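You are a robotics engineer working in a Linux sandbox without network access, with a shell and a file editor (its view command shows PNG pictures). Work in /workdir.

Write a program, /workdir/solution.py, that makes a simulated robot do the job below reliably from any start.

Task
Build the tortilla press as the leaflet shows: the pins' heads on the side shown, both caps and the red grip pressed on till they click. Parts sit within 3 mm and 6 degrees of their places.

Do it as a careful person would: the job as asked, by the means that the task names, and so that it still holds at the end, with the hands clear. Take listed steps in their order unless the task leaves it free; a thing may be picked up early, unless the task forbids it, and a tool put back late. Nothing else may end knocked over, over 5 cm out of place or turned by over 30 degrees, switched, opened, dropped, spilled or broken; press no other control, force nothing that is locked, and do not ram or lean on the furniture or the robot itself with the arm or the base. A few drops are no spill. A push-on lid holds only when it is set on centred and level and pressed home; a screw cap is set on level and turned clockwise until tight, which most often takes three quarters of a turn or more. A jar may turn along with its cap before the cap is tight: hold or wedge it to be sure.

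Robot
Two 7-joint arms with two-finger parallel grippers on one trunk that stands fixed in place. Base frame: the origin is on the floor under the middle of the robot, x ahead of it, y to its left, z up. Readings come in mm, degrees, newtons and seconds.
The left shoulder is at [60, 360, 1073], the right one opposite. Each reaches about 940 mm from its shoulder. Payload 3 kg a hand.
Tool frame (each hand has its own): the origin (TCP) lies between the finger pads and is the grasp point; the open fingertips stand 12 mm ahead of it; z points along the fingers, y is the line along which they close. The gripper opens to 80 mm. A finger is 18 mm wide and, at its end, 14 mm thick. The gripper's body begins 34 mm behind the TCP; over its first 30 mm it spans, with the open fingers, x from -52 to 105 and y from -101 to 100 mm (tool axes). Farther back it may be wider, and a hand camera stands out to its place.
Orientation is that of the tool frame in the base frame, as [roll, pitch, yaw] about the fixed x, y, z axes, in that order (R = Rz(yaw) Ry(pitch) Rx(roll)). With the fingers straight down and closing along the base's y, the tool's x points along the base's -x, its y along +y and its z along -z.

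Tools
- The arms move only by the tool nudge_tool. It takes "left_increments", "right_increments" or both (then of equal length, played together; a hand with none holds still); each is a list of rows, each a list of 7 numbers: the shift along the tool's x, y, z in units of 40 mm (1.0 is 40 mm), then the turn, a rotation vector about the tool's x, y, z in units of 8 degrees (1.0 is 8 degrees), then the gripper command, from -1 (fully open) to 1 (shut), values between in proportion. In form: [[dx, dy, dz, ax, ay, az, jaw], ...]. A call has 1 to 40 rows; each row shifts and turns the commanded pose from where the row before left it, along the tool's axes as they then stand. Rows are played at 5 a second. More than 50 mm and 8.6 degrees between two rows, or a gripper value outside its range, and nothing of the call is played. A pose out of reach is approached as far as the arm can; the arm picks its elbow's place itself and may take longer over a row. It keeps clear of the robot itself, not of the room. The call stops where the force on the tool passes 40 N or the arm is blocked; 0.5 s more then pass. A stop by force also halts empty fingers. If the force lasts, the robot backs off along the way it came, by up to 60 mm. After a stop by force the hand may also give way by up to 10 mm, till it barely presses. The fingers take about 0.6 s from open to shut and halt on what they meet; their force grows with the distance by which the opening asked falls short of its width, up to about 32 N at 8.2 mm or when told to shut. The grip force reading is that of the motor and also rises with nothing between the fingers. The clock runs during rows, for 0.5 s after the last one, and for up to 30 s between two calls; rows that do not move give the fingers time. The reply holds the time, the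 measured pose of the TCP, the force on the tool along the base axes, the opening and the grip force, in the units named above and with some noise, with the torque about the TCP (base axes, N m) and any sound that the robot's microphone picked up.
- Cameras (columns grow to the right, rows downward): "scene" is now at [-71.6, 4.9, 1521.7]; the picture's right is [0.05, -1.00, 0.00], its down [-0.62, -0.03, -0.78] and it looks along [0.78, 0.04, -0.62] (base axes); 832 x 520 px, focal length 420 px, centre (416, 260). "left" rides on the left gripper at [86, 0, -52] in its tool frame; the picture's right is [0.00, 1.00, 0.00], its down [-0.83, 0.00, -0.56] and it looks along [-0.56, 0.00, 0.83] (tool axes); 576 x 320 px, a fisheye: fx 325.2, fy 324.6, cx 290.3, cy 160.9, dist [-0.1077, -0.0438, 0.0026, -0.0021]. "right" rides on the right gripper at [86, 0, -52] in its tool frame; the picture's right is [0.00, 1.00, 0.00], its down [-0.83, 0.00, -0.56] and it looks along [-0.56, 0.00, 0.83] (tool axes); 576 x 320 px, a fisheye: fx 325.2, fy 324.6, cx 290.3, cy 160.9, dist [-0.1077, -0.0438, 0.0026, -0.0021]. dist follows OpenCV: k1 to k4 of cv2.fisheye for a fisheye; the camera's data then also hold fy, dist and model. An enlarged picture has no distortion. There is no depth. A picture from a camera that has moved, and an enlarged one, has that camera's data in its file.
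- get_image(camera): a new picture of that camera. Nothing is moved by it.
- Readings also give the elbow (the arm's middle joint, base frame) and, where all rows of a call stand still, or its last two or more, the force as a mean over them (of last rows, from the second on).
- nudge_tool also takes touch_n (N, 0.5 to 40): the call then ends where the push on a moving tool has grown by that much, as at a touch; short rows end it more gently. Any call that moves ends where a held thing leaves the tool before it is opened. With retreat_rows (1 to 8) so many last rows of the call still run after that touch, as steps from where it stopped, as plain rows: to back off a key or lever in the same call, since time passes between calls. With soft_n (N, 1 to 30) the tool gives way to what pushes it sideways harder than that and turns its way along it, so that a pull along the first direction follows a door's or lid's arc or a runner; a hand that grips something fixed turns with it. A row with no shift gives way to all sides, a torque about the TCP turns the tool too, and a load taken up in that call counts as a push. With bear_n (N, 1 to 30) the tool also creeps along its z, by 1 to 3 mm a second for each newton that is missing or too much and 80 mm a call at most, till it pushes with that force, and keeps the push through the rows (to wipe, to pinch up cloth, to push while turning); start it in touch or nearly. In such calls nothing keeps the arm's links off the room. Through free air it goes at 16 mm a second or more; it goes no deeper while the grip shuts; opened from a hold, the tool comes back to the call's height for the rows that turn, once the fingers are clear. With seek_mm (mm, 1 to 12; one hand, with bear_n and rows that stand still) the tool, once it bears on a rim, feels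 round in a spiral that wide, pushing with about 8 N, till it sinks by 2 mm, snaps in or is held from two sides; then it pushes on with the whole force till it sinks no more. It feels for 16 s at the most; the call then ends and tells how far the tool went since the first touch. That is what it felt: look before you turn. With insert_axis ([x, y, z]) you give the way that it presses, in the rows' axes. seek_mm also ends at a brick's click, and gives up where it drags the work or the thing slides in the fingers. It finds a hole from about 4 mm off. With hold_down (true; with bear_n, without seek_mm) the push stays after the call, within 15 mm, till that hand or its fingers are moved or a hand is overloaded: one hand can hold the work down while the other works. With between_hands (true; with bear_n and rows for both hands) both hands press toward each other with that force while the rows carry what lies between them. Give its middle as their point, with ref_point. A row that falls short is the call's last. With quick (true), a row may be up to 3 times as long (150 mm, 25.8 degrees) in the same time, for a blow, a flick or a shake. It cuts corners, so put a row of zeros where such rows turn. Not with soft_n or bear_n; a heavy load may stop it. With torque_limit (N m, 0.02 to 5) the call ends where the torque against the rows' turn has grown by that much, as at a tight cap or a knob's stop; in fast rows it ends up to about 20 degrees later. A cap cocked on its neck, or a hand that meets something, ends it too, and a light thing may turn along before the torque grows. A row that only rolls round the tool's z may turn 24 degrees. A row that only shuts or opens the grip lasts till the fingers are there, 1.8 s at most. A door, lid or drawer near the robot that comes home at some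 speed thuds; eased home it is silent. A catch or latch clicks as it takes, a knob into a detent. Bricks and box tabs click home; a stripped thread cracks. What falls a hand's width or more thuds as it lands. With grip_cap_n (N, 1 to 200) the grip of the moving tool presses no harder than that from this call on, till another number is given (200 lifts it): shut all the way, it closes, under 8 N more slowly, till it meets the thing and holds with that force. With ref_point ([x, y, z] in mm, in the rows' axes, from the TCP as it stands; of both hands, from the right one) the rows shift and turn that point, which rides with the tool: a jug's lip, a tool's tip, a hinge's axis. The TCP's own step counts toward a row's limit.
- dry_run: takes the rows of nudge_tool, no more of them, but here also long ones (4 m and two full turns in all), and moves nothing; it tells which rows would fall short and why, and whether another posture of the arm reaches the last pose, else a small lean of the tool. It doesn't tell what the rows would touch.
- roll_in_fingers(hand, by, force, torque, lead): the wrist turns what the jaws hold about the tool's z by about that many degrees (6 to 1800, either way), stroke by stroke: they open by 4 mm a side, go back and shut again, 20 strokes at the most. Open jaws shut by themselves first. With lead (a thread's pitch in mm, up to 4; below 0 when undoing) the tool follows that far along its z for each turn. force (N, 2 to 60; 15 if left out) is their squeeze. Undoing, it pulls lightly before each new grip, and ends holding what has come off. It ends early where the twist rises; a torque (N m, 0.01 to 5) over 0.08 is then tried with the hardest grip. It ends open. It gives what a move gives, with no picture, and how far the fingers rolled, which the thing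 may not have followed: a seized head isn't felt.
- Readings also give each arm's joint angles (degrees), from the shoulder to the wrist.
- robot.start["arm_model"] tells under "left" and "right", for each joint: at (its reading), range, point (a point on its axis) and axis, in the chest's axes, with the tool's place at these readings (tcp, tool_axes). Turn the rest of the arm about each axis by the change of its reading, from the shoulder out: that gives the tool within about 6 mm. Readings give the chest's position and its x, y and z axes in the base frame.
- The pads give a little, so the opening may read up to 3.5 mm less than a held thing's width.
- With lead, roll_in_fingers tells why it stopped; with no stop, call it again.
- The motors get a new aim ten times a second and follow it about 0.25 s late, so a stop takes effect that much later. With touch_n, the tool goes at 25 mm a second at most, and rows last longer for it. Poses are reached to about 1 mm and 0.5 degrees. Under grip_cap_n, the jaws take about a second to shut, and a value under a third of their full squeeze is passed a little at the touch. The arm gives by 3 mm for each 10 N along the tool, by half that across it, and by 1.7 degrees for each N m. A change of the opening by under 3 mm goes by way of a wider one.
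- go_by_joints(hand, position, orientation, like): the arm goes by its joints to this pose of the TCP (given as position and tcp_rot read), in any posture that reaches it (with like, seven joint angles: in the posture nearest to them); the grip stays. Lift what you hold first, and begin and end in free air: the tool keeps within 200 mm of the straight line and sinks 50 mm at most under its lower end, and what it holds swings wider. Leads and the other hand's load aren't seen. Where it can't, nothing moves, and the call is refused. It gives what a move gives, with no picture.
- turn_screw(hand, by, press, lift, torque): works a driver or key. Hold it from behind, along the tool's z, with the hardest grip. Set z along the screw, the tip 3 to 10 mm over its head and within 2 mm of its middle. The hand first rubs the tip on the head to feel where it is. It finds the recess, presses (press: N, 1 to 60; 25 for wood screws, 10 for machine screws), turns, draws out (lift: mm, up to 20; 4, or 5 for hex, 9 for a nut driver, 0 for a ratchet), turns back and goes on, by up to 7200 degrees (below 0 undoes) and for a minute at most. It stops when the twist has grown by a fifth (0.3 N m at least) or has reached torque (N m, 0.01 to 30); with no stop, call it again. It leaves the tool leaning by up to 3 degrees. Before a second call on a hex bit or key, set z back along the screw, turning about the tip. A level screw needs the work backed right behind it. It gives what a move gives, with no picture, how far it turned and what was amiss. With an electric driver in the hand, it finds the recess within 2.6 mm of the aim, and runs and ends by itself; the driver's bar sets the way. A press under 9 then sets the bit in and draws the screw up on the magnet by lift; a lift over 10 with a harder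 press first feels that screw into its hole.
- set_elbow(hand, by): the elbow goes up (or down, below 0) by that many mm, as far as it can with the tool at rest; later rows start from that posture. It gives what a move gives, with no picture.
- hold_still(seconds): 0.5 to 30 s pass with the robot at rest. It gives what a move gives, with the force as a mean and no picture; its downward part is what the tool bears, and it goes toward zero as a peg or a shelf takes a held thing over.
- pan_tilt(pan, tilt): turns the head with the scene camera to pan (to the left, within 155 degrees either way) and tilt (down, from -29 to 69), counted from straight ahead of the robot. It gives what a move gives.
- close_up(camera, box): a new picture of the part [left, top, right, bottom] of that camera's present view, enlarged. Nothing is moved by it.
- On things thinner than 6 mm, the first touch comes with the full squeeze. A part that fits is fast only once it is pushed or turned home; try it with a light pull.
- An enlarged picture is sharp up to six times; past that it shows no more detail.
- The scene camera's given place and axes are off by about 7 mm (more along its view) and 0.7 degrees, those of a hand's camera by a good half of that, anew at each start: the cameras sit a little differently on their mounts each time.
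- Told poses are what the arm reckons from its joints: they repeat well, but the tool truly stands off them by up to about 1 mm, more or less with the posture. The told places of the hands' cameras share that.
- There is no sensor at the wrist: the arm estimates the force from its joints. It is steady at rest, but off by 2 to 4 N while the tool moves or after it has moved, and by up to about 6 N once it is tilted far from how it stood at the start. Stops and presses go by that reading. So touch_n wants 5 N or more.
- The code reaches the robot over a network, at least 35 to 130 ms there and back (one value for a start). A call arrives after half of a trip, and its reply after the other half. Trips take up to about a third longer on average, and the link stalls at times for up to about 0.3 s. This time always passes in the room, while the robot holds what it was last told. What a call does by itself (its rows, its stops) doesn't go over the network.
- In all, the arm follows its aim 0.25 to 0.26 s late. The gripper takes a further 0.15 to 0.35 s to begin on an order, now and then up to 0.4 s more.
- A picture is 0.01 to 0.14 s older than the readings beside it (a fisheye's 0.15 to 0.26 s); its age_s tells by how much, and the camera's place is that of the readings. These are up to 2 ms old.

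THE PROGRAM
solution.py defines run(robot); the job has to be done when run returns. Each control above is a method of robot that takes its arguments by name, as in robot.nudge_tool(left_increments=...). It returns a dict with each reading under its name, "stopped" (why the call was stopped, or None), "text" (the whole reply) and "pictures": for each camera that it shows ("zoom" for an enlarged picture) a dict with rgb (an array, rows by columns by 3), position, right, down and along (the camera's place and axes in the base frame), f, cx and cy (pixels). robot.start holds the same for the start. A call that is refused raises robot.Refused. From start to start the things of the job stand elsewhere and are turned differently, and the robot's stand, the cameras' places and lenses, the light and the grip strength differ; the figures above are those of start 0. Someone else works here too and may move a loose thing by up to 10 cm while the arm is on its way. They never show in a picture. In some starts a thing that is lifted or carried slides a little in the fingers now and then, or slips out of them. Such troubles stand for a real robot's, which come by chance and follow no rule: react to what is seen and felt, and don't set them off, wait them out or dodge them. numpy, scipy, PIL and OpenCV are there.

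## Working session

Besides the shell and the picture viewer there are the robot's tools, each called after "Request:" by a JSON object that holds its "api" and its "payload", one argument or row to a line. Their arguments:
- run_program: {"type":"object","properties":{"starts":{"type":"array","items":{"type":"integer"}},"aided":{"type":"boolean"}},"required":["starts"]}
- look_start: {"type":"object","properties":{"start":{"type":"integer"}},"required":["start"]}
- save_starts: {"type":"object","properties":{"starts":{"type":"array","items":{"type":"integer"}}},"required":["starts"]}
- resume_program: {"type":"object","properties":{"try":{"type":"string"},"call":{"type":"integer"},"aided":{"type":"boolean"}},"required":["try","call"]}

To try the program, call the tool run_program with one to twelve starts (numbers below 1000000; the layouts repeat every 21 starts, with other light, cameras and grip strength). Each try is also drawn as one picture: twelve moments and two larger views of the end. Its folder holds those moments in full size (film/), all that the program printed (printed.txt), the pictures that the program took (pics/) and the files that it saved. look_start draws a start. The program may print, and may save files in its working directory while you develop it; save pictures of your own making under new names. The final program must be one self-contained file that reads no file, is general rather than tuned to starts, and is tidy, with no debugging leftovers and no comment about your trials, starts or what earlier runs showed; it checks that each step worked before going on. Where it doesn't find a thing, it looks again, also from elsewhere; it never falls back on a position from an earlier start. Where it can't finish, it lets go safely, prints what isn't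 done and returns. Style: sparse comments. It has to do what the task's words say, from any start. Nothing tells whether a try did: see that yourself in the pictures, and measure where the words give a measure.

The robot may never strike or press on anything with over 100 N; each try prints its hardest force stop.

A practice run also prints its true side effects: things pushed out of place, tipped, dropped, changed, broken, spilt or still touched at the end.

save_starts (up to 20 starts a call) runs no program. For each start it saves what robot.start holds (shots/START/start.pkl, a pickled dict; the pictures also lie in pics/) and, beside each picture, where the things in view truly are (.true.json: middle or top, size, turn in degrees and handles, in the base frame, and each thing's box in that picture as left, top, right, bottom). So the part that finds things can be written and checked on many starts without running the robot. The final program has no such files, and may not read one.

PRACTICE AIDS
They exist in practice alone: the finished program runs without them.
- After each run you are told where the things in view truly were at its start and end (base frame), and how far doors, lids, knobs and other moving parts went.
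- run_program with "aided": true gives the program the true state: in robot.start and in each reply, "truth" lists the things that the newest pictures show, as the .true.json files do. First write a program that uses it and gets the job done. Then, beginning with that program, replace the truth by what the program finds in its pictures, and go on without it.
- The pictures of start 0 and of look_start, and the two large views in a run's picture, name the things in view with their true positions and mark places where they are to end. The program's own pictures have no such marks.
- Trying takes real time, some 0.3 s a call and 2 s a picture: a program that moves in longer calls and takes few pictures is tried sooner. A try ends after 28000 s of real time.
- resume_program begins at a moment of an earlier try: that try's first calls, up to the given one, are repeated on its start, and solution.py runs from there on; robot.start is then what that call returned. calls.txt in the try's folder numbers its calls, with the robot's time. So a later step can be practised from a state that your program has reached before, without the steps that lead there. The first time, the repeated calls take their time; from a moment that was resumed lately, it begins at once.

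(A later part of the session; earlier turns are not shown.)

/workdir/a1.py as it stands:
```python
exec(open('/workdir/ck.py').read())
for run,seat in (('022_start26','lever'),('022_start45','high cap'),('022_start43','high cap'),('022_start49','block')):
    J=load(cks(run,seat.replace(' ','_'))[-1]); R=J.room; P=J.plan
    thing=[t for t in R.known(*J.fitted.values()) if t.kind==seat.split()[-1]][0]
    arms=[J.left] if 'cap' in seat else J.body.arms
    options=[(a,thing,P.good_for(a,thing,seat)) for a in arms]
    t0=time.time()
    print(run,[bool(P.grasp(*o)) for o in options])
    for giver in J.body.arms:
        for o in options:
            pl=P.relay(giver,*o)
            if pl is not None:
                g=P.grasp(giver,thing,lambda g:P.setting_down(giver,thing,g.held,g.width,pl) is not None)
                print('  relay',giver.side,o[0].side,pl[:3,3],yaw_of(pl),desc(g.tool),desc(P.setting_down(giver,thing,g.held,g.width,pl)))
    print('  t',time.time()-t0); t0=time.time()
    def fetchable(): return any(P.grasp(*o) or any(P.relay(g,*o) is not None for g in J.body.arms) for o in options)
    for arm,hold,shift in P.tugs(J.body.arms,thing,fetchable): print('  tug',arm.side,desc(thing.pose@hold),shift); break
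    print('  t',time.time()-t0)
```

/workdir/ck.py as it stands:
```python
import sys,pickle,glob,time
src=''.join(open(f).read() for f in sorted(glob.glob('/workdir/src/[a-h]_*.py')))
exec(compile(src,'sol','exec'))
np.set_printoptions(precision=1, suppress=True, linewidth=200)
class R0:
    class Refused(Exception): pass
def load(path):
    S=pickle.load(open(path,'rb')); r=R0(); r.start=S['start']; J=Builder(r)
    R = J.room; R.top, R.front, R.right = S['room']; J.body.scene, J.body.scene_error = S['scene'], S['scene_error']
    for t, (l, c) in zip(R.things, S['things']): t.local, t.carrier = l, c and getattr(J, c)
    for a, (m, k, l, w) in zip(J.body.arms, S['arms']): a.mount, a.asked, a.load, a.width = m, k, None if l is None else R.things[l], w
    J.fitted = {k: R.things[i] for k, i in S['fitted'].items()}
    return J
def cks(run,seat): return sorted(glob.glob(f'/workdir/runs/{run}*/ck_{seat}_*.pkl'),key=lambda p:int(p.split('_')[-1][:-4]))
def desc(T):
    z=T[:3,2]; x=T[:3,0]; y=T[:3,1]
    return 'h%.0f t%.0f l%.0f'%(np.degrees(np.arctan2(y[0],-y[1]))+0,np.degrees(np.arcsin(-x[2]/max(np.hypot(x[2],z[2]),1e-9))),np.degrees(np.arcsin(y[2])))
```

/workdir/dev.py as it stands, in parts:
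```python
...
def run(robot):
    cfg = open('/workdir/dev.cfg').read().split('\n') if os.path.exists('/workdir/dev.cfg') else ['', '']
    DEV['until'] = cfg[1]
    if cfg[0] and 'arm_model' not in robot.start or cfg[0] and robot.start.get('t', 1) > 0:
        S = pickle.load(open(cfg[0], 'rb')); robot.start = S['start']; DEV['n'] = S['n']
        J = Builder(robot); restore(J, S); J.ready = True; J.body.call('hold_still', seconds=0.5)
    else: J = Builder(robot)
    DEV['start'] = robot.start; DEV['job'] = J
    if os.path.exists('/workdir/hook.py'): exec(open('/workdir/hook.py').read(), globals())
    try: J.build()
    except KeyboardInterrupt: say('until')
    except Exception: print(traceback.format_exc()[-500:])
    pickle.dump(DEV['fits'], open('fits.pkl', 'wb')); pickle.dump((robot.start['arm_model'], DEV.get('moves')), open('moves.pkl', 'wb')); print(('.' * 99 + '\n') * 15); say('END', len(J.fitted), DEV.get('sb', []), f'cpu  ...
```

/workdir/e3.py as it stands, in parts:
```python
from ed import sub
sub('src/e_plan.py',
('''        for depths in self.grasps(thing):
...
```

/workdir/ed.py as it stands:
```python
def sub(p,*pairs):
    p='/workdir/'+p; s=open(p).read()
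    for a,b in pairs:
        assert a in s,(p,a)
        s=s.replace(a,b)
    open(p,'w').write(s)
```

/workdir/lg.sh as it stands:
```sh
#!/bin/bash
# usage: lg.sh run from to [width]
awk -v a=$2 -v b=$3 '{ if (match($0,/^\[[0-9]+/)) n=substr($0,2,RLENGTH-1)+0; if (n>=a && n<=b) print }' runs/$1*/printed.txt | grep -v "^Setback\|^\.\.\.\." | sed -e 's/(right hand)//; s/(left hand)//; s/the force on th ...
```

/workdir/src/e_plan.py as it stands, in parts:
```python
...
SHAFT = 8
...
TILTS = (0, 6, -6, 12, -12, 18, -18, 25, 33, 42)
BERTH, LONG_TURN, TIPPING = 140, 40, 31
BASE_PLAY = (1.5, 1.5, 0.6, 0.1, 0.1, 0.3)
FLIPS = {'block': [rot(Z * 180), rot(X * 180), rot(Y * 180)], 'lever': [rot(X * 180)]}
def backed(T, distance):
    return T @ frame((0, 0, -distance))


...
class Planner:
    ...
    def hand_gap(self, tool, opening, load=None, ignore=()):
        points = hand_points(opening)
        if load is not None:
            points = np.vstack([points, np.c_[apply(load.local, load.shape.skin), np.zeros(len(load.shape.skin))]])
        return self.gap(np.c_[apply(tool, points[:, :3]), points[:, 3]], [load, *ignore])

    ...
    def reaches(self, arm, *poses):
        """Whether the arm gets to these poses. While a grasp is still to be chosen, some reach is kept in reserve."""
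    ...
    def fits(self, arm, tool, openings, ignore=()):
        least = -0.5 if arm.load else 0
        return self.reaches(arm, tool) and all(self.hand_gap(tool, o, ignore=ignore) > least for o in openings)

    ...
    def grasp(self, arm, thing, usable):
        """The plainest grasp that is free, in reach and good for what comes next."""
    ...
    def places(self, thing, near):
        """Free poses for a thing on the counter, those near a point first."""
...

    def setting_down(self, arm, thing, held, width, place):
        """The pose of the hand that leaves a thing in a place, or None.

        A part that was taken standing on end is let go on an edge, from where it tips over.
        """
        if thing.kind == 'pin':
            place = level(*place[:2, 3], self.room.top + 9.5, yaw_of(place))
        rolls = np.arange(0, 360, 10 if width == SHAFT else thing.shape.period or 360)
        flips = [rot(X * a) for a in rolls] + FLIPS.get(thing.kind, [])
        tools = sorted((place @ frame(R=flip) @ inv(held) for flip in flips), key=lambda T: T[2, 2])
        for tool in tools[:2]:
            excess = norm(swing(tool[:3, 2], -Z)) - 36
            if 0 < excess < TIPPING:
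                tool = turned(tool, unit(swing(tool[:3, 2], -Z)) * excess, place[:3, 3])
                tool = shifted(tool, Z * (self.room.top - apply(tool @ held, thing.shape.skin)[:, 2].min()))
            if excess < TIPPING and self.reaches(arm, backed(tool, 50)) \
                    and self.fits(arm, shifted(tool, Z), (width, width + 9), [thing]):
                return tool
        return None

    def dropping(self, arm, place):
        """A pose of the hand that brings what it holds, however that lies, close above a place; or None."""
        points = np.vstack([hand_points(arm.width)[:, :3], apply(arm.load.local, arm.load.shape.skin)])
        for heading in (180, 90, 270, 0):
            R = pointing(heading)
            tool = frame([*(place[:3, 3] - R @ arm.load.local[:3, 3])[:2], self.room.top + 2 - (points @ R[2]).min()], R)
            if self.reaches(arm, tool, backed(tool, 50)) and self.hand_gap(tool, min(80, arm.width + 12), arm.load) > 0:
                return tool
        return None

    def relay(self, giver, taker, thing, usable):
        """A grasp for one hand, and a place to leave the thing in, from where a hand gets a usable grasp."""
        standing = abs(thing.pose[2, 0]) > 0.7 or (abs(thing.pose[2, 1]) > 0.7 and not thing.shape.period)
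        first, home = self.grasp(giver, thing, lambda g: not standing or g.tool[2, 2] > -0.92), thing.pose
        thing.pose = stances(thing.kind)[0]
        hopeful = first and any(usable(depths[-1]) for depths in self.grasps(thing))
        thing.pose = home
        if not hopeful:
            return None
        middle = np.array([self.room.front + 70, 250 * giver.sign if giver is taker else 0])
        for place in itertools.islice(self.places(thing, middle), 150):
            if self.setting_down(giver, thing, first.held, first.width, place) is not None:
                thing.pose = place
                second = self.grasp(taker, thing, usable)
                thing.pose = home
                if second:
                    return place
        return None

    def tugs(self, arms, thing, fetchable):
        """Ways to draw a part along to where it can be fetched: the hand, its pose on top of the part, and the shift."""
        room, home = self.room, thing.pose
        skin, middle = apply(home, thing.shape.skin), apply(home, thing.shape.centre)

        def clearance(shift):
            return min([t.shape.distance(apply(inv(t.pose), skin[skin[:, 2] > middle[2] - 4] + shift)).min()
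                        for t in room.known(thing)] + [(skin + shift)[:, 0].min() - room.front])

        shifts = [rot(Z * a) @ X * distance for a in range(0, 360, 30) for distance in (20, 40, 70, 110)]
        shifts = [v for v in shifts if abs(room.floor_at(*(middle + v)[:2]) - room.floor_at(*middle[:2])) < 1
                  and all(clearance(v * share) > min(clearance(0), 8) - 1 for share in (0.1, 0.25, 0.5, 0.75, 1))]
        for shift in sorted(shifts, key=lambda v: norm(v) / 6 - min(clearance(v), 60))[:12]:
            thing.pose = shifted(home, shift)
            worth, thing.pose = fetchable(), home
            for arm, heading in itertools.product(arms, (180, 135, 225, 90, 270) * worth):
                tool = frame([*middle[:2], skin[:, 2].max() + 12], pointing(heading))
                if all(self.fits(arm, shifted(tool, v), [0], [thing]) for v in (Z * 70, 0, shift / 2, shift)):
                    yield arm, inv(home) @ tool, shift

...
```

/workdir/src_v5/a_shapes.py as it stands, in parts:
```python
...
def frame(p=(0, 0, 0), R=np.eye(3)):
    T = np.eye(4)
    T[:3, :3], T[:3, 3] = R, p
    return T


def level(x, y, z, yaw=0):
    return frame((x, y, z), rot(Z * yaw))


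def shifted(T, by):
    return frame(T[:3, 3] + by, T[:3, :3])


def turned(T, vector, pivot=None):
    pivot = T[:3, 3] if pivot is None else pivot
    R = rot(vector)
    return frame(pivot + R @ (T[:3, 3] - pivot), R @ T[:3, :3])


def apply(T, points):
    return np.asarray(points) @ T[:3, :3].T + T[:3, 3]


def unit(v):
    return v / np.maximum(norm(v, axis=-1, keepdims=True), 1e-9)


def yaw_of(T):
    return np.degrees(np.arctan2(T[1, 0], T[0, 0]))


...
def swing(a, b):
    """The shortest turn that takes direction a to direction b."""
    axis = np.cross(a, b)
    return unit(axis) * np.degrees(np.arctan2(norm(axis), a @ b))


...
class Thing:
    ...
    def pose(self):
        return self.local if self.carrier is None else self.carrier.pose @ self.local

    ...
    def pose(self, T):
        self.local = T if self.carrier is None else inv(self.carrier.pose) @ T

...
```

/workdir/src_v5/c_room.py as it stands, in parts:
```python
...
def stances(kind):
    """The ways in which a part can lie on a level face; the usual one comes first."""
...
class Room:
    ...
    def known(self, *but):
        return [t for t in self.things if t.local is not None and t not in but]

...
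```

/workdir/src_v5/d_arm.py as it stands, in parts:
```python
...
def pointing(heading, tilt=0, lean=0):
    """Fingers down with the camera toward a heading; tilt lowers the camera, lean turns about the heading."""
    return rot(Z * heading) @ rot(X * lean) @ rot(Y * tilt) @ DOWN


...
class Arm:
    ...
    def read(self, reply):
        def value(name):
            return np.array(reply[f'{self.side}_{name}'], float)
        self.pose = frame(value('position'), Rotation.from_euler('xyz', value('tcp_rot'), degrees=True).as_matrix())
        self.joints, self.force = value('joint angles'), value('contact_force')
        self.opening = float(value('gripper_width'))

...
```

```bash
cd /workdir && cat > a3.py <<'EOF'
exec(open('/workdir/ck.py').read())
J=load(cks('022_start43','high_cap')[-1]); R=J.room; P=J.plan
thing=[t for t in R.known(*J.fitted.values()) if t.kind=='cap'][0]; print(thing.pose)
for tl in (-0.92,-0.96,-1.1):
  g=P.grasp(J.right,thing,lambda g:g.tool[2,2]>tl); print(g and (desc(g.tool),g.tool[:3,3]))
g=P.grasp(J.right,thing,lambda g:g.tool[2,2]>-0.92)
for place in itertools.islice(P.places(thing,np.array([570,0])),8):
    tools=sorted((place@frame(R=rot(X*a))@inv(g.held) for a in range(0,360,60)),key=lambda T:T[2,2])
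    tool=tools[0]; excess=norm(swing(tool[:3,2],-Z))-36
    tool = turned(tool, unit(swing(tool[:3, 2], -Z)) * excess, place[:3, 3])
    tool = shifted(tool, Z * (R.top - apply(tool @ g.held, thing.shape.skin)[:, 2].min()))
    print(place[:3,3],desc(tools[0]),excess,desc(tool),tool[2,3]-R.top,P.reaches(J.right,tool),P.hand_gap(shifted(tool,Z),22,ignore=[thing]))
EOF
python3 a3.py
```

```text
[[  -0.    -0.2   -1.   642. ]
 [   0.    -1.     0.2 -365.3]
 [  -1.    -0.     0.   925.7]
 [   0.     0.     0.     1. ]]
('h-99 t25 l0', array([ 641.9, -366.1,  930.5]))
('h-99 t18 l0', array([ 642. , -365.9,  930.6]))
('h-99 t12 l0', array([ 642. , -365.7,  930.7]))
[574.  100.  924.1] h0 t-65 l30 32.46829729407489 h14 t-31 l18 16.61284216705758 True -5.55016530318164
[574.  100.  924.1] h-45 t-65 l30 32.46829729407489 h-31 t-31 l18 16.61284216705758 True -3.351878989133934
[574.  100.  924.1] h-90 t-65 l30 32.46829729407489 h-76 t-31 l18 16.61284216705758 False -3.351878989133934
[574.  100.  924.1] h45 t-65 l30 32.4682972940749 h59 t-31 l18 16.61284216705758 True -15.428554179740104
[574.  100.  924.1] h90 t-65 l30 32.46829729407489 h104 t-31 l18 16.61284216705758 True -16.36690479651029
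[574.  100.  924.1] h135 t-65 l30 32.4682972940749 h149 t-31 l18 16.61284216705758 True -18.904530571725104
[574.  100.  924.1] h-135 t-65 l30 32.468297294074915 h-121 t-31 l18 16.61284216705758 False -10.890642667061456
[574.  100.  924.1] h-180 t-65 l30 32.46829729407489 h-166 t-31 l18 16.61284216705758 True -18.624892749015203
```

```bash
cd /workdir && python3 - <<'EOF'
from ed import sub
import re
s=open('src/e_plan.py').read()
a=s.index("        if thing.kind == 'pin':\n            place = level(*place[:2, 3]"); b=s.index("    def dropping(")
s=s[:a]+'''        def steepest(flips, count):
            return sorted((upright @ frame(R=flip) @ inv(held) for flip in flips), key=lambda T: T[2, 2])[:count]

        upright, period = level(*place[:3, 3], yaw_of(place)), thing.shape.period
        if period:
            tools = steepest(rot(np.outer(np.arange(0, 360, period), X)), 0 if width == SHAFT else 2)
            tools += steepest(rot(np.outer(np.arange(0, 360, 10), X)), 2)
        else:
            tools = steepest([np.eye(3)] + FLIPS.get(thing.kind, []), 2)
        for tool in tools:
            erect = swing(tool[:3, 2], -Z)
            if norm(erect) < 36 + TIPPING:
                tool = turned(tool, unit(erect) * max(0, norm(erect) - 36), place[:3, 3])
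                tool = shifted(tool, Z * (self.room.top - apply(tool @ held, thing.shape.points)[:, 2].min()))
                if self.reaches(arm, backed(tool, 50)) and self.fits(arm, shifted(tool, Z), (width, width + 9), [thing]):
                    return tool
        return None

'''+s[b:]
open('src/e_plan.py','w').write(s)
sub('src/e_plan.py',("""            for arm, heading in itertools.product(arms, (180, 135, 225, 90, 270) * worth):
                tool = frame([*middle[:2], skin[:, 2].max() + 12], pointing(heading))
""","""            for ahead, arm, heading in itertools.product((0, 5, 10) if worth else (), arms, (180, 135, 225, 90, 270)):
                tool = frame([*(middle + ahead * unit(shift))[:2], skin[:, 2].max() + 12], pointing(heading))
"""))
EOF
python3 a1.py
```

```text
022_start26 [False, False]
  t 4.398949861526489
  tug right h135 t0 l-0 [ 17.3 -10.    0. ]
  t 7.991041660308838
022_start45 [False]
  t 2.257376194000244
  tug right h180 t-0 l-0 [-60.6  35.    0. ]
  t 0.4642045497894287
022_start43 [False]
  relay right left [574.  100.  924.1] -45.00000000000001 h-99 t25 l0 h-45 t-36 l0
  t 0.38138389587402344
  tug right h180 t-0 l-0 [ -0. -20.   0.]
  t 0.6472527980804443
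022_start49 [False, False]
  relay left left [570. 250. 931.] 0.0 h103 t25 l0 h-0 t-36 l-0
  relay left right [570. 150. 931.] -89.99999999999999 h103 t25 l0 h-90 t-36 l-0
  t 0.7799444198608398
  tug left h180 t0 l0 [20.  0.  0.]
  t 0.5107123851776123
```

```bash
cd /workdir && python3 - <<'EOF'
from ed import sub
s=open('src/e_plan.py').read()
a=s.index("    def setting_down("); b=s.index("    def dropping(")
s=s[:a]+'''    def layings(self, thing, held, width, place):
        """Poses of the hand that leave a thing in a place. One that was standing is let go on an edge, to tip over."""
        def steepest(flips, count):
            return sorted((flat @ frame(R=flip) @ inv(held) for flip in flips), key=lambda T: T[2, 2])[:count]

        flat, period = level(*place[:3, 3], yaw_of(place)), thing.shape.period
        if period:
            tools = steepest(rot(np.outer(np.arange(0, 360, period), X)), 0 if width == SHAFT else 2)
            tools += steepest(rot(np.outer(np.arange(0, 360, 10), X)), 2)
        else:
            tools = steepest([np.eye(3)] + FLIPS.get(thing.kind, []), 2)
        for tool in tools:
            erect = swing(tool[:3, 2], -Z)
            if norm(erect) < STEEPEST + TIPPING:
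                tool = turned(tool, unit(erect) * max(0, norm(erect) - STEEPEST), place[:3, 3])
                yield shifted(tool, Z * (self.room.top - apply(tool @ held, thing.shape.points)[:, 2].min()))

    def setting_down(self, arm, thing, held, width, place):
        return next((T for T in self.layings(thing, held, width, place) if self.reaches(arm, backed(T, 50))
                     and self.fits(arm, shifted(T, Z), (width, width + 9), [thing])), None)

'''+s[b:]
open('src/e_plan.py','w').write(s)
sub('src/e_plan.py',("""        standing = abs(thing.pose[2, 0]) > 0.7 or (abs(thing.pose[2, 1]) > 0.7 and not thing.shape.period)
        first, home = self.grasp(giver, thing, lambda g: not standing or g.tool[2, 2] > -0.92), thing.pose
        thing.pose = stances(thing.kind)[0]
""","""        home, lying = thing.pose, stances(thing.kind)[0]
        first = self.grasp(giver, thing, lambda g: list(self.layings(thing, g.held, g.width, lying)))
        thing.pose = lying
"""),("BERTH, LONG_TURN, TIPPING = 140, 40, 31","STEEPEST, TIPPING = 36, 31\nBERTH, LONG_TURN = 140, 40"))
sub('dev.py',("S = pickle.load(open(cfg[0], 'rb'));","""
        def when(p):
            n = p[:-4].split('_')[-1]
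            return abs(float(next(l.split()[1] for l in open(os.path.dirname(p) + '/calls.txt') if l.split()[0] == n)) - robot.start['t'])
        S = pickle.load(open(min(cfg[0].split(), key=when), 'rb'));"""))
EOF
python3 a1.py; R=/workdir/runs; echo "$R/022_start26/ck_lever_291.pkl $R/022_start45/ck_high_cap_257.pkl $R/022_start43/ck_high_cap_330.pkl $R/022_start49/ck_block_141.pkl
" > dev.cfg; python3 build.py dev.py
```

```text
022_start26 [False, False]
  t 3.1336569786071777
  tug right h135 t0 l-0 [ 17.3 -10.    0. ]
  t 6.084233283996582
022_start45 [False]
  t 1.5775151252746582
  tug right h180 t-0 l-0 [-60.6  35.    0. ]
  t 0.32633304595947266
022_start43 [False]
  relay right left [574.  100.  924.1] -45.00000000000001 h-99 t25 l0 h-45 t-36 l0
  t 0.4487154483795166
  tug right h180 t-0 l-0 [ -0. -20.   0.]
  t 0.48415350914001465
022_start49 [False, False]
  relay left left [570. 250. 931.] 0.0 h103 t25 l0 h-0 t-36 l-0
  relay left right [570. 150. 931.] -89.99999999999999 h103 t25 l0 h-90 t-36 l-0
  t 0.4769461154937744
  tug left h180 t0 l0 [20.  0.  0.]
  t 0.3879992961883545
```

Request:
{"api": "resume_program", "payload": {
  "try": "022_start49",
  "call": 141,
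  "aided": true
}}

```text
start 49: the program ran to its end; ended at 630 s after 173 calls; force stops 0; side effects: none; picture: runs/025_start49/film.png
truly, at the start (base frame, mm): press base middle [796.0, 15.0, 970.0], turned -1.0 degrees; top plate middle [657.0, 247.0, 940.0], turned 104.0 degrees; pressure block middle [595.0, 437.0, 930.0], turned -129.0 degrees; press lever middle [791.0, -124.0, 926.0], turned -174.0 degrees; pivot pin middle [783.0, -258.0, 930.0], turned 78.0 degrees; pivot pin middle [838.0, -269.0, 930.0], turned 78.0 degrees; lever grip middle [582.0, -146.0, 929.0], turned 180.0 degrees; pin cap middle [657.0, -294.0, 924.0], turned 26.0 degrees; pin cap middle [561.0, -354.0, 924.0], turned 10.0 degrees; pin rest middle [808.0, -276.0, 923.0], turned -102.0 degrees
truly, at the end (base frame, mm): press base middle [650.0, 65.0, 970.0], turned -1.0 degrees; top plate middle [633.0, 65.0, 973.0], turned -2.0 degrees; pressure block middle [704.0, 63.0, 983.0], turned -2.0 degrees; press lever middle [640.0, 66.0, 1009.0], turned -2.0 degrees; pivot pin middle [755.0, 60.0, 1008.0], turned -1.0 degrees; pivot pin middle [541.0, 63.0, 977.0], turned -1.0 degrees; lever grip middle [498.0, 68.0, 1009.0], turned 63.0 degrees; pin cap middle [756.0, 106.0, 1008.0], turned -1.0 degrees; pin cap middle [542.0, 110.0, 977.0], turned -1.0 degrees
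truly, parts that move: wrap drawer slides from 0 (shut) to 357 (open) mm: 0 at the start, 0 to 0 on the way, 0 at the end; baking tool drawer slides from 0 (shut) to 357 (open) mm: 0 at the start, 0 to 0 on the way, 0 at the end
 0
[313 625s] measure cap high cap
[313 625s]   fit refit cap [311] 0.79 moved [0.7 0.3 0.1] [-0.5  3.6 -0.2]
[313 625s]    error high cap True [ 0.2 -0.4 -0.4] 0.32282448789959334 err [-0.1 -0.1  0.8] yaw -0 tilt 90 | base err [-0.3 -0.4  1.7] yaw -0 tilt 0
[313 625s] measure grip grip
[313 625s]   fit refit grip [311] 0.89 moved [0.5 0.1 0.6] [-0.3 -1.   0. ]
[313 625s]    error grip True [0.6 0.3 0.4] 0.9886381614496046 err [ 0.1 -0.1  0.8] yaw 26 tilt 90 | base err [-0.3 -0.4  1.7] yaw -0 tilt 0
The plate is 1.7 mm and 0.8 degrees from its place.
The low pin is 0.8 mm and 0.9 degrees from its place.
The low cap is 0.8 mm and 0.5 degrees from its place.
The block is 1.5 mm and 1.5 degrees from its place.
The lever is 1.4 mm and 0.5 degrees from its place.
The high pin is 1.3 mm and 0.2 degrees from its place.
The high cap is 0.6 mm and 0.3 degrees from its place.
The grip is 0.8 mm and 1.0 degrees from its place.
[313 625s] free_hands
The press is built.
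...................................................................................................
...................................................................................................
...................................................................................................
...................................................................................................
...................................................................................................
...................................................................................................
...................................................................................................
...................................................................................................
...................................................................................................
...................................................................................................
...................................................................................................
...................................................................................................
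...................................................................................................
...................................................................................................
...................................................................................................

[314 630s] END 8 [] cpu 11
```

Request:
{"api": "resume_program", "payload": {
  "try": "022_start45",
  "call": 257,
  "aided": true
}}

```text
start 45: the program ran to its end; ended at 824 s after 125 calls; force stops 0; side effects: none; picture: runs/026_start45/film.png
truly, at the start (base frame, mm): press base middle [797.0, 83.0, 970.0], turned 2.0 degrees; top plate middle [619.0, 351.0, 940.0], turned 76.0 degrees; pressure block middle [634.0, 540.0, 930.0], turned 178.0 degrees; press lever middle [726.0, -62.0, 926.0], turned 171.0 degrees; pivot pin middle [833.0, -253.0, 930.0], turned 114.0 degrees; pivot pin middle [884.0, -231.0, 930.0], turned 114.0 degrees; lever grip middle [751.0, -163.0, 929.0], turned 175.0 degrees; pin cap middle [609.0, -130.0, 924.0], turned 4.0 degrees; pin cap middle [623.0, -309.0, 924.0], turned -26.0 degrees; pin rest middle [864.0, -254.0, 923.0], turned -66.0 degrees
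truly, at the end (base frame, mm): press base middle [649.0, 129.0, 970.0], turned 0.0 degrees; top plate middle [632.0, 128.0, 973.0], turned 0.0 degrees; pressure block middle [703.0, 128.0, 983.0], turned 0.0 degrees; press lever middle [638.0, 130.0, 1009.0], turned 2.0 degrees; pivot pin middle [540.0, 125.0, 977.0], turned 0.0 degrees; pivot pin middle [754.0, 125.0, 1008.0], turned 0.0 degrees; lever grip middle [754.0, -164.0, 929.0], turned -122.0 degrees; pin cap middle [540.0, 172.0, 977.0], turned 0.0 degrees; pin cap middle [692.0, -76.0, 925.0], turned 167.0 degrees
truly, parts that move: wrap drawer slides from 0 (shut) to 357 (open) mm: 0 at the start, 0 to 0 on the way, 0 at the end; baking tool drawer slides from 0 (shut) to 357 (open) mm: 0 at the start, 0 to 0 on the way, 0 at the end
.4 -22.   52.3  88. ]
[379 789s] locate cap
[380 795s] inspect right cap 25 0.7
[381 795s]   match cap 0.80 [ 1.2 -0.1  0.5] [0.  0.1 0.1]
[381 795s]   match cap 0.74 [ 1.2 -0.1  0.5] [0.1 0.1 0.1]
[381 795s]    -> [693.2 -75.9 926.4] -13.6 err [1.2 0.1 1.4] yaw -1 tilt 180
[381 795s] make_room cap
[381 795s] draw_out
[381 795s] SETBACK there is no way to bring the cap to its place
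Setback: there is no way to bring the cap to its place.
[381 795s] free_hands
Not fitted: high cap, grip.
...................................................................................................
...................................................................................................
...................................................................................................
...................................................................................................
...................................................................................................
...................................................................................................
...................................................................................................
...................................................................................................
...................................................................................................
...................................................................................................
...................................................................................................
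...................................................................................................
...................................................................................................
...................................................................................................
...................................................................................................

[382 824s] END 6 [(283, 'the left hand did not get to its place (stopped in row 8 (left hand): the held thing left the tool; the commanded pose is now the measured one)'), (283, 'the cap has slipped out of the hand'), (297, 'the cap is not where it was'), (311, 'the cap is not where it was'), (332, 'there is no way to bring the cap to its place'), (348, 'there is no way to bring the cap to its place'), (363, 'the cap is not where it was'), (381, 'there is no way to bring the cap to its place')] cpu 116
```

Request:
{"api": "resume_program", "payload": {
  "try": "022_start43",
  "call": 330,
  "aided": true
}}

```text
start 43: the program ran to its end; ended at 1113 s after 233 calls; force stops 1, the hardest at 40 N; side effects: none; picture: runs/027_start43/film.png
truly, at the start (base frame, mm): press base middle [746.0, -76.0, 970.0], turned 4.0 degrees; top plate middle [650.0, 199.0, 940.0], turned 79.0 degrees; pressure block middle [659.0, 390.0, 930.0], turned -19.0 degrees; press lever middle [735.0, -205.0, 926.0], turned -179.0 degrees; pivot pin middle [820.0, -382.0, 930.0], turned 93.0 degrees; pivot pin middle [876.0, -379.0, 930.0], turned 93.0 degrees; lever grip middle [593.0, -302.0, 929.0], turned 179.0 degrees; pin cap middle [725.0, -276.0, 924.0], turned 31.0 degrees; pin cap middle [655.0, -422.0, 924.0], turned 27.0 degrees; tortilla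 press leaflet middle [870.0, 278.0, 1048.0], turned -91.0 degrees
truly, at the end (base frame, mm): press base middle [649.0, -30.0, 970.0], turned -2.0 degrees; top plate middle [632.0, -29.0, 973.0], turned -2.0 degrees; pressure block middle [704.0, -32.0, 983.0], turned -2.0 degrees; press lever middle [640.0, -29.0, 1009.0], turned -1.0 degrees; pivot pin middle [755.0, -37.0, 1008.0], turned -2.0 degrees; pivot pin middle [541.0, -28.0, 977.0], turned 178.0 degrees; lever grip middle [498.0, -23.0, 1009.0], turned 19.0 degrees; pin cap middle [543.0, 18.0, 977.0], turned 178.0 degrees; pin cap middle [757.0, 9.0, 1008.0], turned 177.0 degrees
truly, parts that move: wrap drawer slides from 0 (shut) to 357 (open) mm: 0 at the start, 0 to 0 on the way, 0 at the end; baking tool drawer slides from 0 (shut) to 357 (open) mm: 0 at the start, 0 to 0 on the way, 0 at the end
ce.
The block is 1.1 mm and 0.7 degrees from its place.
The lever is 1.3 mm and 0.5 degrees from its place.
The high pin is 0.9 mm and 1.9 degrees from its place.
The high cap is 0.6 mm and 0.2 degrees from its place.
The grip is 1.1 mm and 0.7 degrees from its place.
[562 1109s] free_hands
The press is built.
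...................................................................................................
...................................................................................................
...................................................................................................
...................................................................................................
...................................................................................................
...................................................................................................
...................................................................................................
...................................................................................................
...................................................................................................
...................................................................................................
...................................................................................................
...................................................................................................
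...................................................................................................
...................................................................................................
...................................................................................................

[563 1113s] END 8 [(343, 'the right hand did not get to its place (stopped in row 25 (right hand): the held thing left the tool; the commanded pose is now the measured one)'), (343, 'the cap has slipped out of the hand'), (383, 'the left hand did not get to its place (stopped in row 19 (left hand): the held thing left the tool; the commanded pose is now the measured one)'), (383, 'the cap has slipped out of the hand'), (404, 'there is no way to bring the cap to its place'), (494, 'the left hand did not get to its place (stopped in row 17 (left hand): the held thing left the tool; the commanded pose is now the measured one)'), (494, 'the cap has slipped out of the hand')] cpu 63
```

Request:
{"api": "resume_program", "payload": {
  "try": "022_start26",
  "call": 291,
  "aided": true
}}

```text
start 26: the program ran to its end; ended at 764 s after 155 calls; force stops 0; side effects: none; picture: runs/028_start26/film.png
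truly, at the start (base frame, mm): press base middle [752.0, 78.0, 970.0], turned 1.0 degrees; top plate middle [645.0, 376.0, 940.0], turned -92.0 degrees; pressure block middle [645.0, 601.0, 930.0], turned -135.0 degrees; press lever middle [754.0, -52.0, 926.0], turned 179.0 degrees; pivot pin middle [811.0, -146.0, 930.0], turned 50.0 degrees; pivot pin middle [854.0, -182.0, 930.0], turned 50.0 degrees; lever grip middle [584.0, -158.0, 929.0], turned 171.0 degrees; pin cap middle [540.0, -86.0, 924.0], turned -16.0 degrees; pin cap middle [609.0, -309.0, 924.0], turned -29.0 degrees; pin rest middle [824.0, -174.0, 923.0], turned -130.0 degrees; tortilla press leaflet middle [861.0, 392.0, 1048.0], turned -89.0 degrees
truly, at the end (base frame, mm): press base middle [657.0, 82.0, 970.0], turned 0.0 degrees; top plate middle [640.0, 81.0, 973.0], turned -1.0 degrees; pressure block middle [712.0, 81.0, 983.0], turned -1.0 degrees; press lever middle [647.0, 82.0, 1009.0], turned 1.0 degrees; pivot pin middle [763.0, 78.0, 1008.0], turned 180.0 degrees; pivot pin middle [549.0, 79.0, 977.0], turned 180.0 degrees; lever grip middle [505.0, 83.0, 1009.0], turned -76.0 degrees; pin cap middle [763.0, 124.0, 1008.0], turned 0.0 degrees; pin cap middle [549.0, 125.0, 977.0], turned 0.0 degrees
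truly, parts that move: wrap drawer slides from 0 (shut) to 357 (open) mm: 0 at the start, 0 to 0 on the way, 0 at the end; baking tool drawer slides from 0 (shut) to 357 (open) mm: 0 at the start, 0 to 0 on the way, 0 at the end
yaw -1 tilt 90 | base err [ 1.  -1.   2.3] yaw -0 tilt 0
[445 760s] measure grip grip
[445 760s]   fit refit grip [443] 0.87 moved [0.3 0.2 0.5] [-0.4 -1.2 -0.1]
[445 760s]    error grip True [0.6 0.9 0.3] 1.0848527391144824 err [ 1.2 -0.2  0.5] yaw -15 tilt 90 | base err [ 1.  -1.   2.3] yaw -0 tilt 0
The plate is 1.3 mm and 0.5 degrees from its place.
The low pin is 0.7 mm and 1.3 degrees from its place.
The low cap is 0.9 mm and 0.4 degrees from its place.
The block is 1.2 mm and 1.0 degrees from its place.
The lever is 1.1 mm and 0.4 degrees from its place.
The high pin is 0.4 mm and 1.5 degrees from its place.
The high cap is 2.4 mm and 0.8 degrees from its place.
The grip is 1.1 mm and 1.1 degrees from its place.
[445 760s] free_hands
The press is built.
...................................................................................................
...................................................................................................
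...................................................................................................
...................................................................................................
...................................................................................................
...................................................................................................
...................................................................................................
...................................................................................................
...................................................................................................
...................................................................................................
...................................................................................................
...................................................................................................
...................................................................................................
...................................................................................................
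...................................................................................................

[446 764s] END 8 [(407, 'the right hand did not get to its place (stopped in row 7 (right hand): the held thing left the tool; the commanded pose is now the measured one)'), (407, 'the grip has slipped out of the hand')] cpu 23
```

```bash
cd /workdir && ./lg.sh 026_start45 257 365 170 | grep -v "fit refit\|measure\|error \| err .*yaw.*tilt.*|" | grep -v "^\[[0-9 s]*\] \(leaflet\|base\|plate\|block\|lever\|pin\|rest\|top\) " | head -150
```

```text
[258 514s] hold_still
[258 514s] STEP high cap cpu 1
[258 514s] locate cap
[260 523s] inspect right cap 25 0.7
[261 523s] match cap 0.69 [0.6 0.1 0.8] [-0.1 -0.1 1.6]
[261 523s] match cap 0.68 [0.6 0.1 0.8] [-0.1 -0. 1.6]
[261 523s] -> [ 701.9 -148.2 926. ] -92.3 err [ 0.9 -0.2 2. ] yaw -6 tilt 90
[261 523s] make_room cap
[261 523s] draw_out
[262 531s] inspect right cap 14
[263 531s] match cap 0.82 [-0.3 0.2 0.2] [ 0. -0. -0.1]
[263 531s] match cap 0.76 [-0.3 0.2 0.2] [ 0. -0. -0.1]
[263 531s] -> [ 701.6 -148. 926.2] -92.3 err [0.6 0. 2.2] yaw -6 tilt 90
[266 540s] nudge 18 t5 r [ 697.6 -146. 947. ] F[ 1. -0.5 0.9] w0.0 stopped in row 18 : TOUCH
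[267 544s] nudge 20 {'bear_n': 6} r [ 638.9 -110.4 946.6] F[ 3.2 -2.5 5.7] w0.0 
[268 545s] locate cap
[269 549s] inspect right cap 25 0.7
[270 549s] match cap 0.73 [ 2.2 0.3 -0.1] [-0. -0.1 -0.4]
[270 549s] match cap 0.68 [ 2.2 0.3 -0.2] [-0. -0.1 -0.3]
[270 549s] -> [ 643.2 -112.7 926. ] -92.7 err [ 1.2 -0.7 2. ] yaw 1 tilt 90
[270 549s] pick left cap
[272 557s] inspect left cap 14
[273 557s] match cap 0.80 [-0.5 0.7 -0.6] [0.1 0.2 0.4]
[273 557s] match cap 0.66 [-0.5 0.8 -0.7] [-0. 0.1 0.3]
[273 557s] -> [ 642.7 -111.9 925.4] -92.3 err [0.7 0.1 1.4] yaw 2 tilt 90
[274 560s] inspect left cap 5
[275 560s] match cap 0.86 [-0. -0.2 0.2] [ 0.1 -0. -0.1]
[275 560s] -> [ 642.6 -112.1 925.6] -92.4 err [ 0.6 -0.1 1.6] yaw 2 tilt 90
[278 565s] nudge 11 t8 l [ 643.4 -108.5 929.5] F[1.6 0.6 0. ] w38.2 
[282 572s] holds cap w 20.7 [-3.5 0. 6. ] joints [ 19.1 41. 23.4 81.5 -6.2 53.4 -52.9]
[283 574s] nudge 40 l [ 642.6 -107.6 1031.6] F[ 1.4 1.5 -0.3] w0.0 stopped in row 8 : the held thing left the tool; the comman
[283 574s] free_hands
[283 574s] SETBACK the cap has slipped out of the hand
[283 574s] let_go left
[286 584s] overview
[290 584s] grip [ 751.6 -163.7 929.6] -5 err [-2.4 0.3 0.6] yaw 27 tilt 90
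[290 584s] cap [540.3 172.7 978. ] -90 err [0.3 0.7 1. ] yaw 0 tilt 90
[290 584s] cap [689.8 -75.6 925.2] 89 err [-2.2 0.4 0.2] yaw 12 tilt 180
[290 584s] review
[290 584s] locate base
[291 589s] inspect left base 25 0.7
[292 589s] match base 0.77 [ 0.4 0.4 -0.1] [-0. 0.2 -0. ]
[294 589s] -> [650. 129.2 915.6] 0.1 err [0.7 0.2 1.8] yaw 0 tilt 0
[294 589s] STEP high cap cpu 10
[294 589s] pick right cap
[296 598s] inspect right cap 14
[297 598s] match cap 0.41 [ 2.5 2. -0.3] [ 0. -0. 6.8]
[297 598s] match cap 0.37 [3. 1.7 0.4] [-0. -0. 13.3]
[297 598s] SETBACK the cap is not where it was
[297 598s] free_hands
[297 598s] let_go right
[300 606s] overview
[304 606s] grip [ 751.6 -163.7 929.6] -5 err [-2.4 0.3 0.6] yaw 27 tilt 90
[304 606s] cap [540.3 173.1 977.9] -90 err [0.3 1.1 0.9] yaw 0 tilt 90
[304 606s] cap [689.8 -75.6 925.2] 89 err [-2.2 0.4 0.2] yaw 12 tilt 180
[304 606s] review
[304 606s] locate base
[305 611s] inspect left base 25 0.7
[306 611s] match base 0.78 [0.6 0.1 0.1] [0. 0.2 0. ]
[308 611s] -> [650.2 129.4 915.7] 0.1 err [0.9 0.3 1.9] yaw 0 tilt 0
[308 611s] STEP high cap cpu 12
[308 611s] pick right cap
[310 620s] inspect right cap 14
[311 620s] match cap 0.40 [ 2. 1.5 -0. ] [0. 0. 1.3]
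[311 620s] match cap 0.35 [ 0.6 3.1 -0.2] [ 0. -0. -6.9]
[311 620s] SETBACK the cap is not where it was
[311 620s] free_hands
[311 620s] let_go right
[314 628s] overview
[318 628s] grip [ 751.6 -163.7 929.6] -5 err [-2.4 0.3 0.6] yaw 27 tilt 90
[318 628s] cap [540.4 173.2 978. ] -90 err [0.4 1.2 1. ] yaw 0 tilt 90
[318 628s] cap LOST
[318 628s] review
[318 628s] locate base
[319 635s] inspect left base 25 0.7
[320 635s] match base 0.76 [-0.1 -0.2 -0.1] [0. 0.3 0. ]
[322 635s] -> [649.8 128.9 915.6] 0.1 err [ 0.6 -0.2 1.8] yaw 0 tilt 0
[322 635s] STEP high cap cpu 17
[322 635s] look_about cap
[325 642s] match cap 0.65 [-1.9 -0.9 0.4] [ 0. -0. 47.7]
[325 642s] match cap 0.40 [ -5.6 -11.4 -0. ] [ -0. 0. -68.4]
[325 642s] match cap 0.66 [12.2 13.3 0.1] [ 0. -0. -52.]
[325 642s] match cap 0.40 [ 5.5 3.8 -0.1] [ -0. -0. -61.2]
[325 642s] match cap 0.72 [-2.5 -1.5 0.1] [ -0. 0. 106.8]
[325 642s] pick right cap
[326 647s] inspect right cap 14
[327 647s] match cap 0.78 [-1.5 0. 1.1] [ 0. -0.1 0. ]
[327 647s] match cap 0.84 [-1.5 0. 1.1] [-0. -0. 0.]
[327 647s] -> [692.1 -75.5 927. ] 152.6 err [0.1 0.5 2. ] yaw -14 tilt 180
[327 647s] holds cap w 79.6 [692.1 -75.5 927. ] joints [ 13.4 15.3 11.3 118.6 -15.4 22.3 19.6]
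[327 647s] pick right cap
[328 652s] go_by_joints
[329 655s] inspect right cap 14
[330 655s] match cap 0.81 [ 0.2 -0.5 -0.6] [ 0.2 0. -0.2]
[330 655s] match cap 0.76 [ 0.2 -0.5 -0.6] [ 0.2 0. -0.2]
[330 655s] -> [692.3 -76. 926.4] -112.5 err [ 0.3 -0. 1.4] yaw -10 tilt 180
[330 655s] holds cap w 79.6 [692.3 -76. 926.4] joints [ 18.6 20. -0.2 106.7 31.5 43.7 -79.8]
[330 655s] locate cap
[331 662s] inspect right cap 25 0.7
[332 662s] match cap 0.77 [ 0.1 0.2 -0.1] [-0.1 0.1 0.3]
[332 662s] match cap 0.74 [ 0.1 0.2 -0. ] [-0. 0.1 0.3]
[332 662s] -> [692.4 -75.8 926.3] -80.5 err [0.4 0.2 1.3] yaw 23 tilt 180
[332 662s] make_room cap
[332 662s] draw_out
[332 662s] SETBACK there is no way to bring the cap to its place
[332 662s] free_hands
[333 688s] overview
[337 688s] grip [ 751.6 -163.7 929.6] -5 err [-2.4 0.3 0.6] yaw 27 tilt 90
[337 688s] cap [540.2 172.7 978. ] -90 err [0.2 0.7 1. ] yaw 0 tilt 90
[337 688s] cap LOST
[337 688s] review
[337 688s] locate base
[338 694s] inspect left base 25 0.7
[339 694s] match base 0.78 [ 0.4 0.4 -0.2] [-0. 0.2 0. ]
[341 694s] -> [650.1 128.9 915.4] 0.2 err [ 0.8 -0.1 1.6] yaw 0 tilt 0
[341 694s] STEP high cap cpu 50
[341 694s] look_about cap
[344 702s] match cap 0.66 [-2.1 -0.1 0.5] [-0. -0. 48.4]
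[344 702s] match cap 0.40 [-8.6 -3.5 -0. ] [ 0. -0. 19.7]
[344 702s] match cap 0.41 [-18.9 -9.8 -0.1] [ 0. 0. -152.8]
[344 702s] match cap 0.38 [-8.6 2. -0. ] [-0. -0. 63.5]
[344 702s] match cap 0.73 [-0.6 1.3 0.1] [ 0. -0.1 -132.9]
[344 702s] pick right cap
[345 707s] inspect right cap 14
[346 707s] match cap 0.79 [-0.9 -1.5 0.3] [-0. -0.1 -0.3]
[346 707s] match cap 0.81 [-0.9 -1.5 0.3] [-0. -0. -0.3]
[346 707s] -> [692.5 -76.2 926.1] 148.8 err [ 0.5 -0.2 1.1] yaw -18 tilt 180
[346 707s] holds cap w 79.6 [692.5 -76.2 926.1] joints [ 49.6 25.7 -20.7 99.1 -19.9 51.3 86.2]
[346 707s] locate cap
[347 713s] inspect right cap 25 0.7
[348 713s] match cap 0.81 [0.7 0.4 0.2] [0. 0.1 0.1]
[348 713s] match cap 0.74 [0.6 0.4 0.2] [0.1 0.1 0.1]
[348 713s] -> [693.2 -75.8 926.3] -121.1 err [1.2 0.2 1.3] yaw -18 tilt 180
[348 713s] make_room cap
[348 713s] draw_out
[348 713s] SETBACK there is no way to bring the cap to its place
[348 713s] free_hands
[349 738s] overview
[353 738s] grip [ 751.6 -163.7 929.6] -5 err [-2.4 0.3 0.6] yaw 27 tilt 90
[353 738s] cap [540.3 172.7 977.7] -90 err [0.3 0.7 0.7] yaw 0 tilt 90
[353 738s] cap LOST
[353 738s] review
[353 738s] locate base
[354 745s] inspect left base 25 0.7
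[355 745s] match base 0.77 [ 0.5 0.1 -0.4] [-0. 0.2 0. ]
[357 745s] -> [650.3 129.3 915.6] 0.2 err [1.1 0.4 1.8] yaw 0 tilt 0
[357 745s] STEP high cap cpu 81
[357 745s] look_about cap
[360 752s] match cap 0.68 [-1.9 -0.3 0.5] [-0. 0. 47.8]
[360 752s] pick left cap
```

```bash
cd /workdir && for r in runs/02[0-8]_*; do echo "$(basename $r): $(grep -h 'SETBACK.*slipped' $r/printed.txt | sed -e 's/\[\([0-9]*\) \([0-9]*\)s\] SETBACK the \([a-z]*\).*/\3@\2/' | tr '\n' ' ')"; done
```

```text
020_start30: 
020_start34: 
020_start38: 
021_start22: plate@43 
021_start23: pin@197 
021_start24: 
021_start25: cap@247 
021_start27: cap@579 
021_start28: 
021_start29: 
021_start32: 
021_start33: 
021_start35: grip@562 
021_start38: 
021_start39: plate@108 lever@626 
022_start26: block@394 
022_start31: 
022_start33: pin@681 
022_start36: 
022_start37: cap@195 pin@455 pin@494 
022_start39: cap@328 
022_start40: 
022_start43: cap@332 
022_start45: cap@503 
022_start49: block@277 
022_start53: pin@244 pin@596 
022_start59: 
023_start31: 
024_start33: 
025_start49: 
026_start45: cap@574 
027_start43: cap@631 cap@707 cap@982 
028_start26: grip@699 
```

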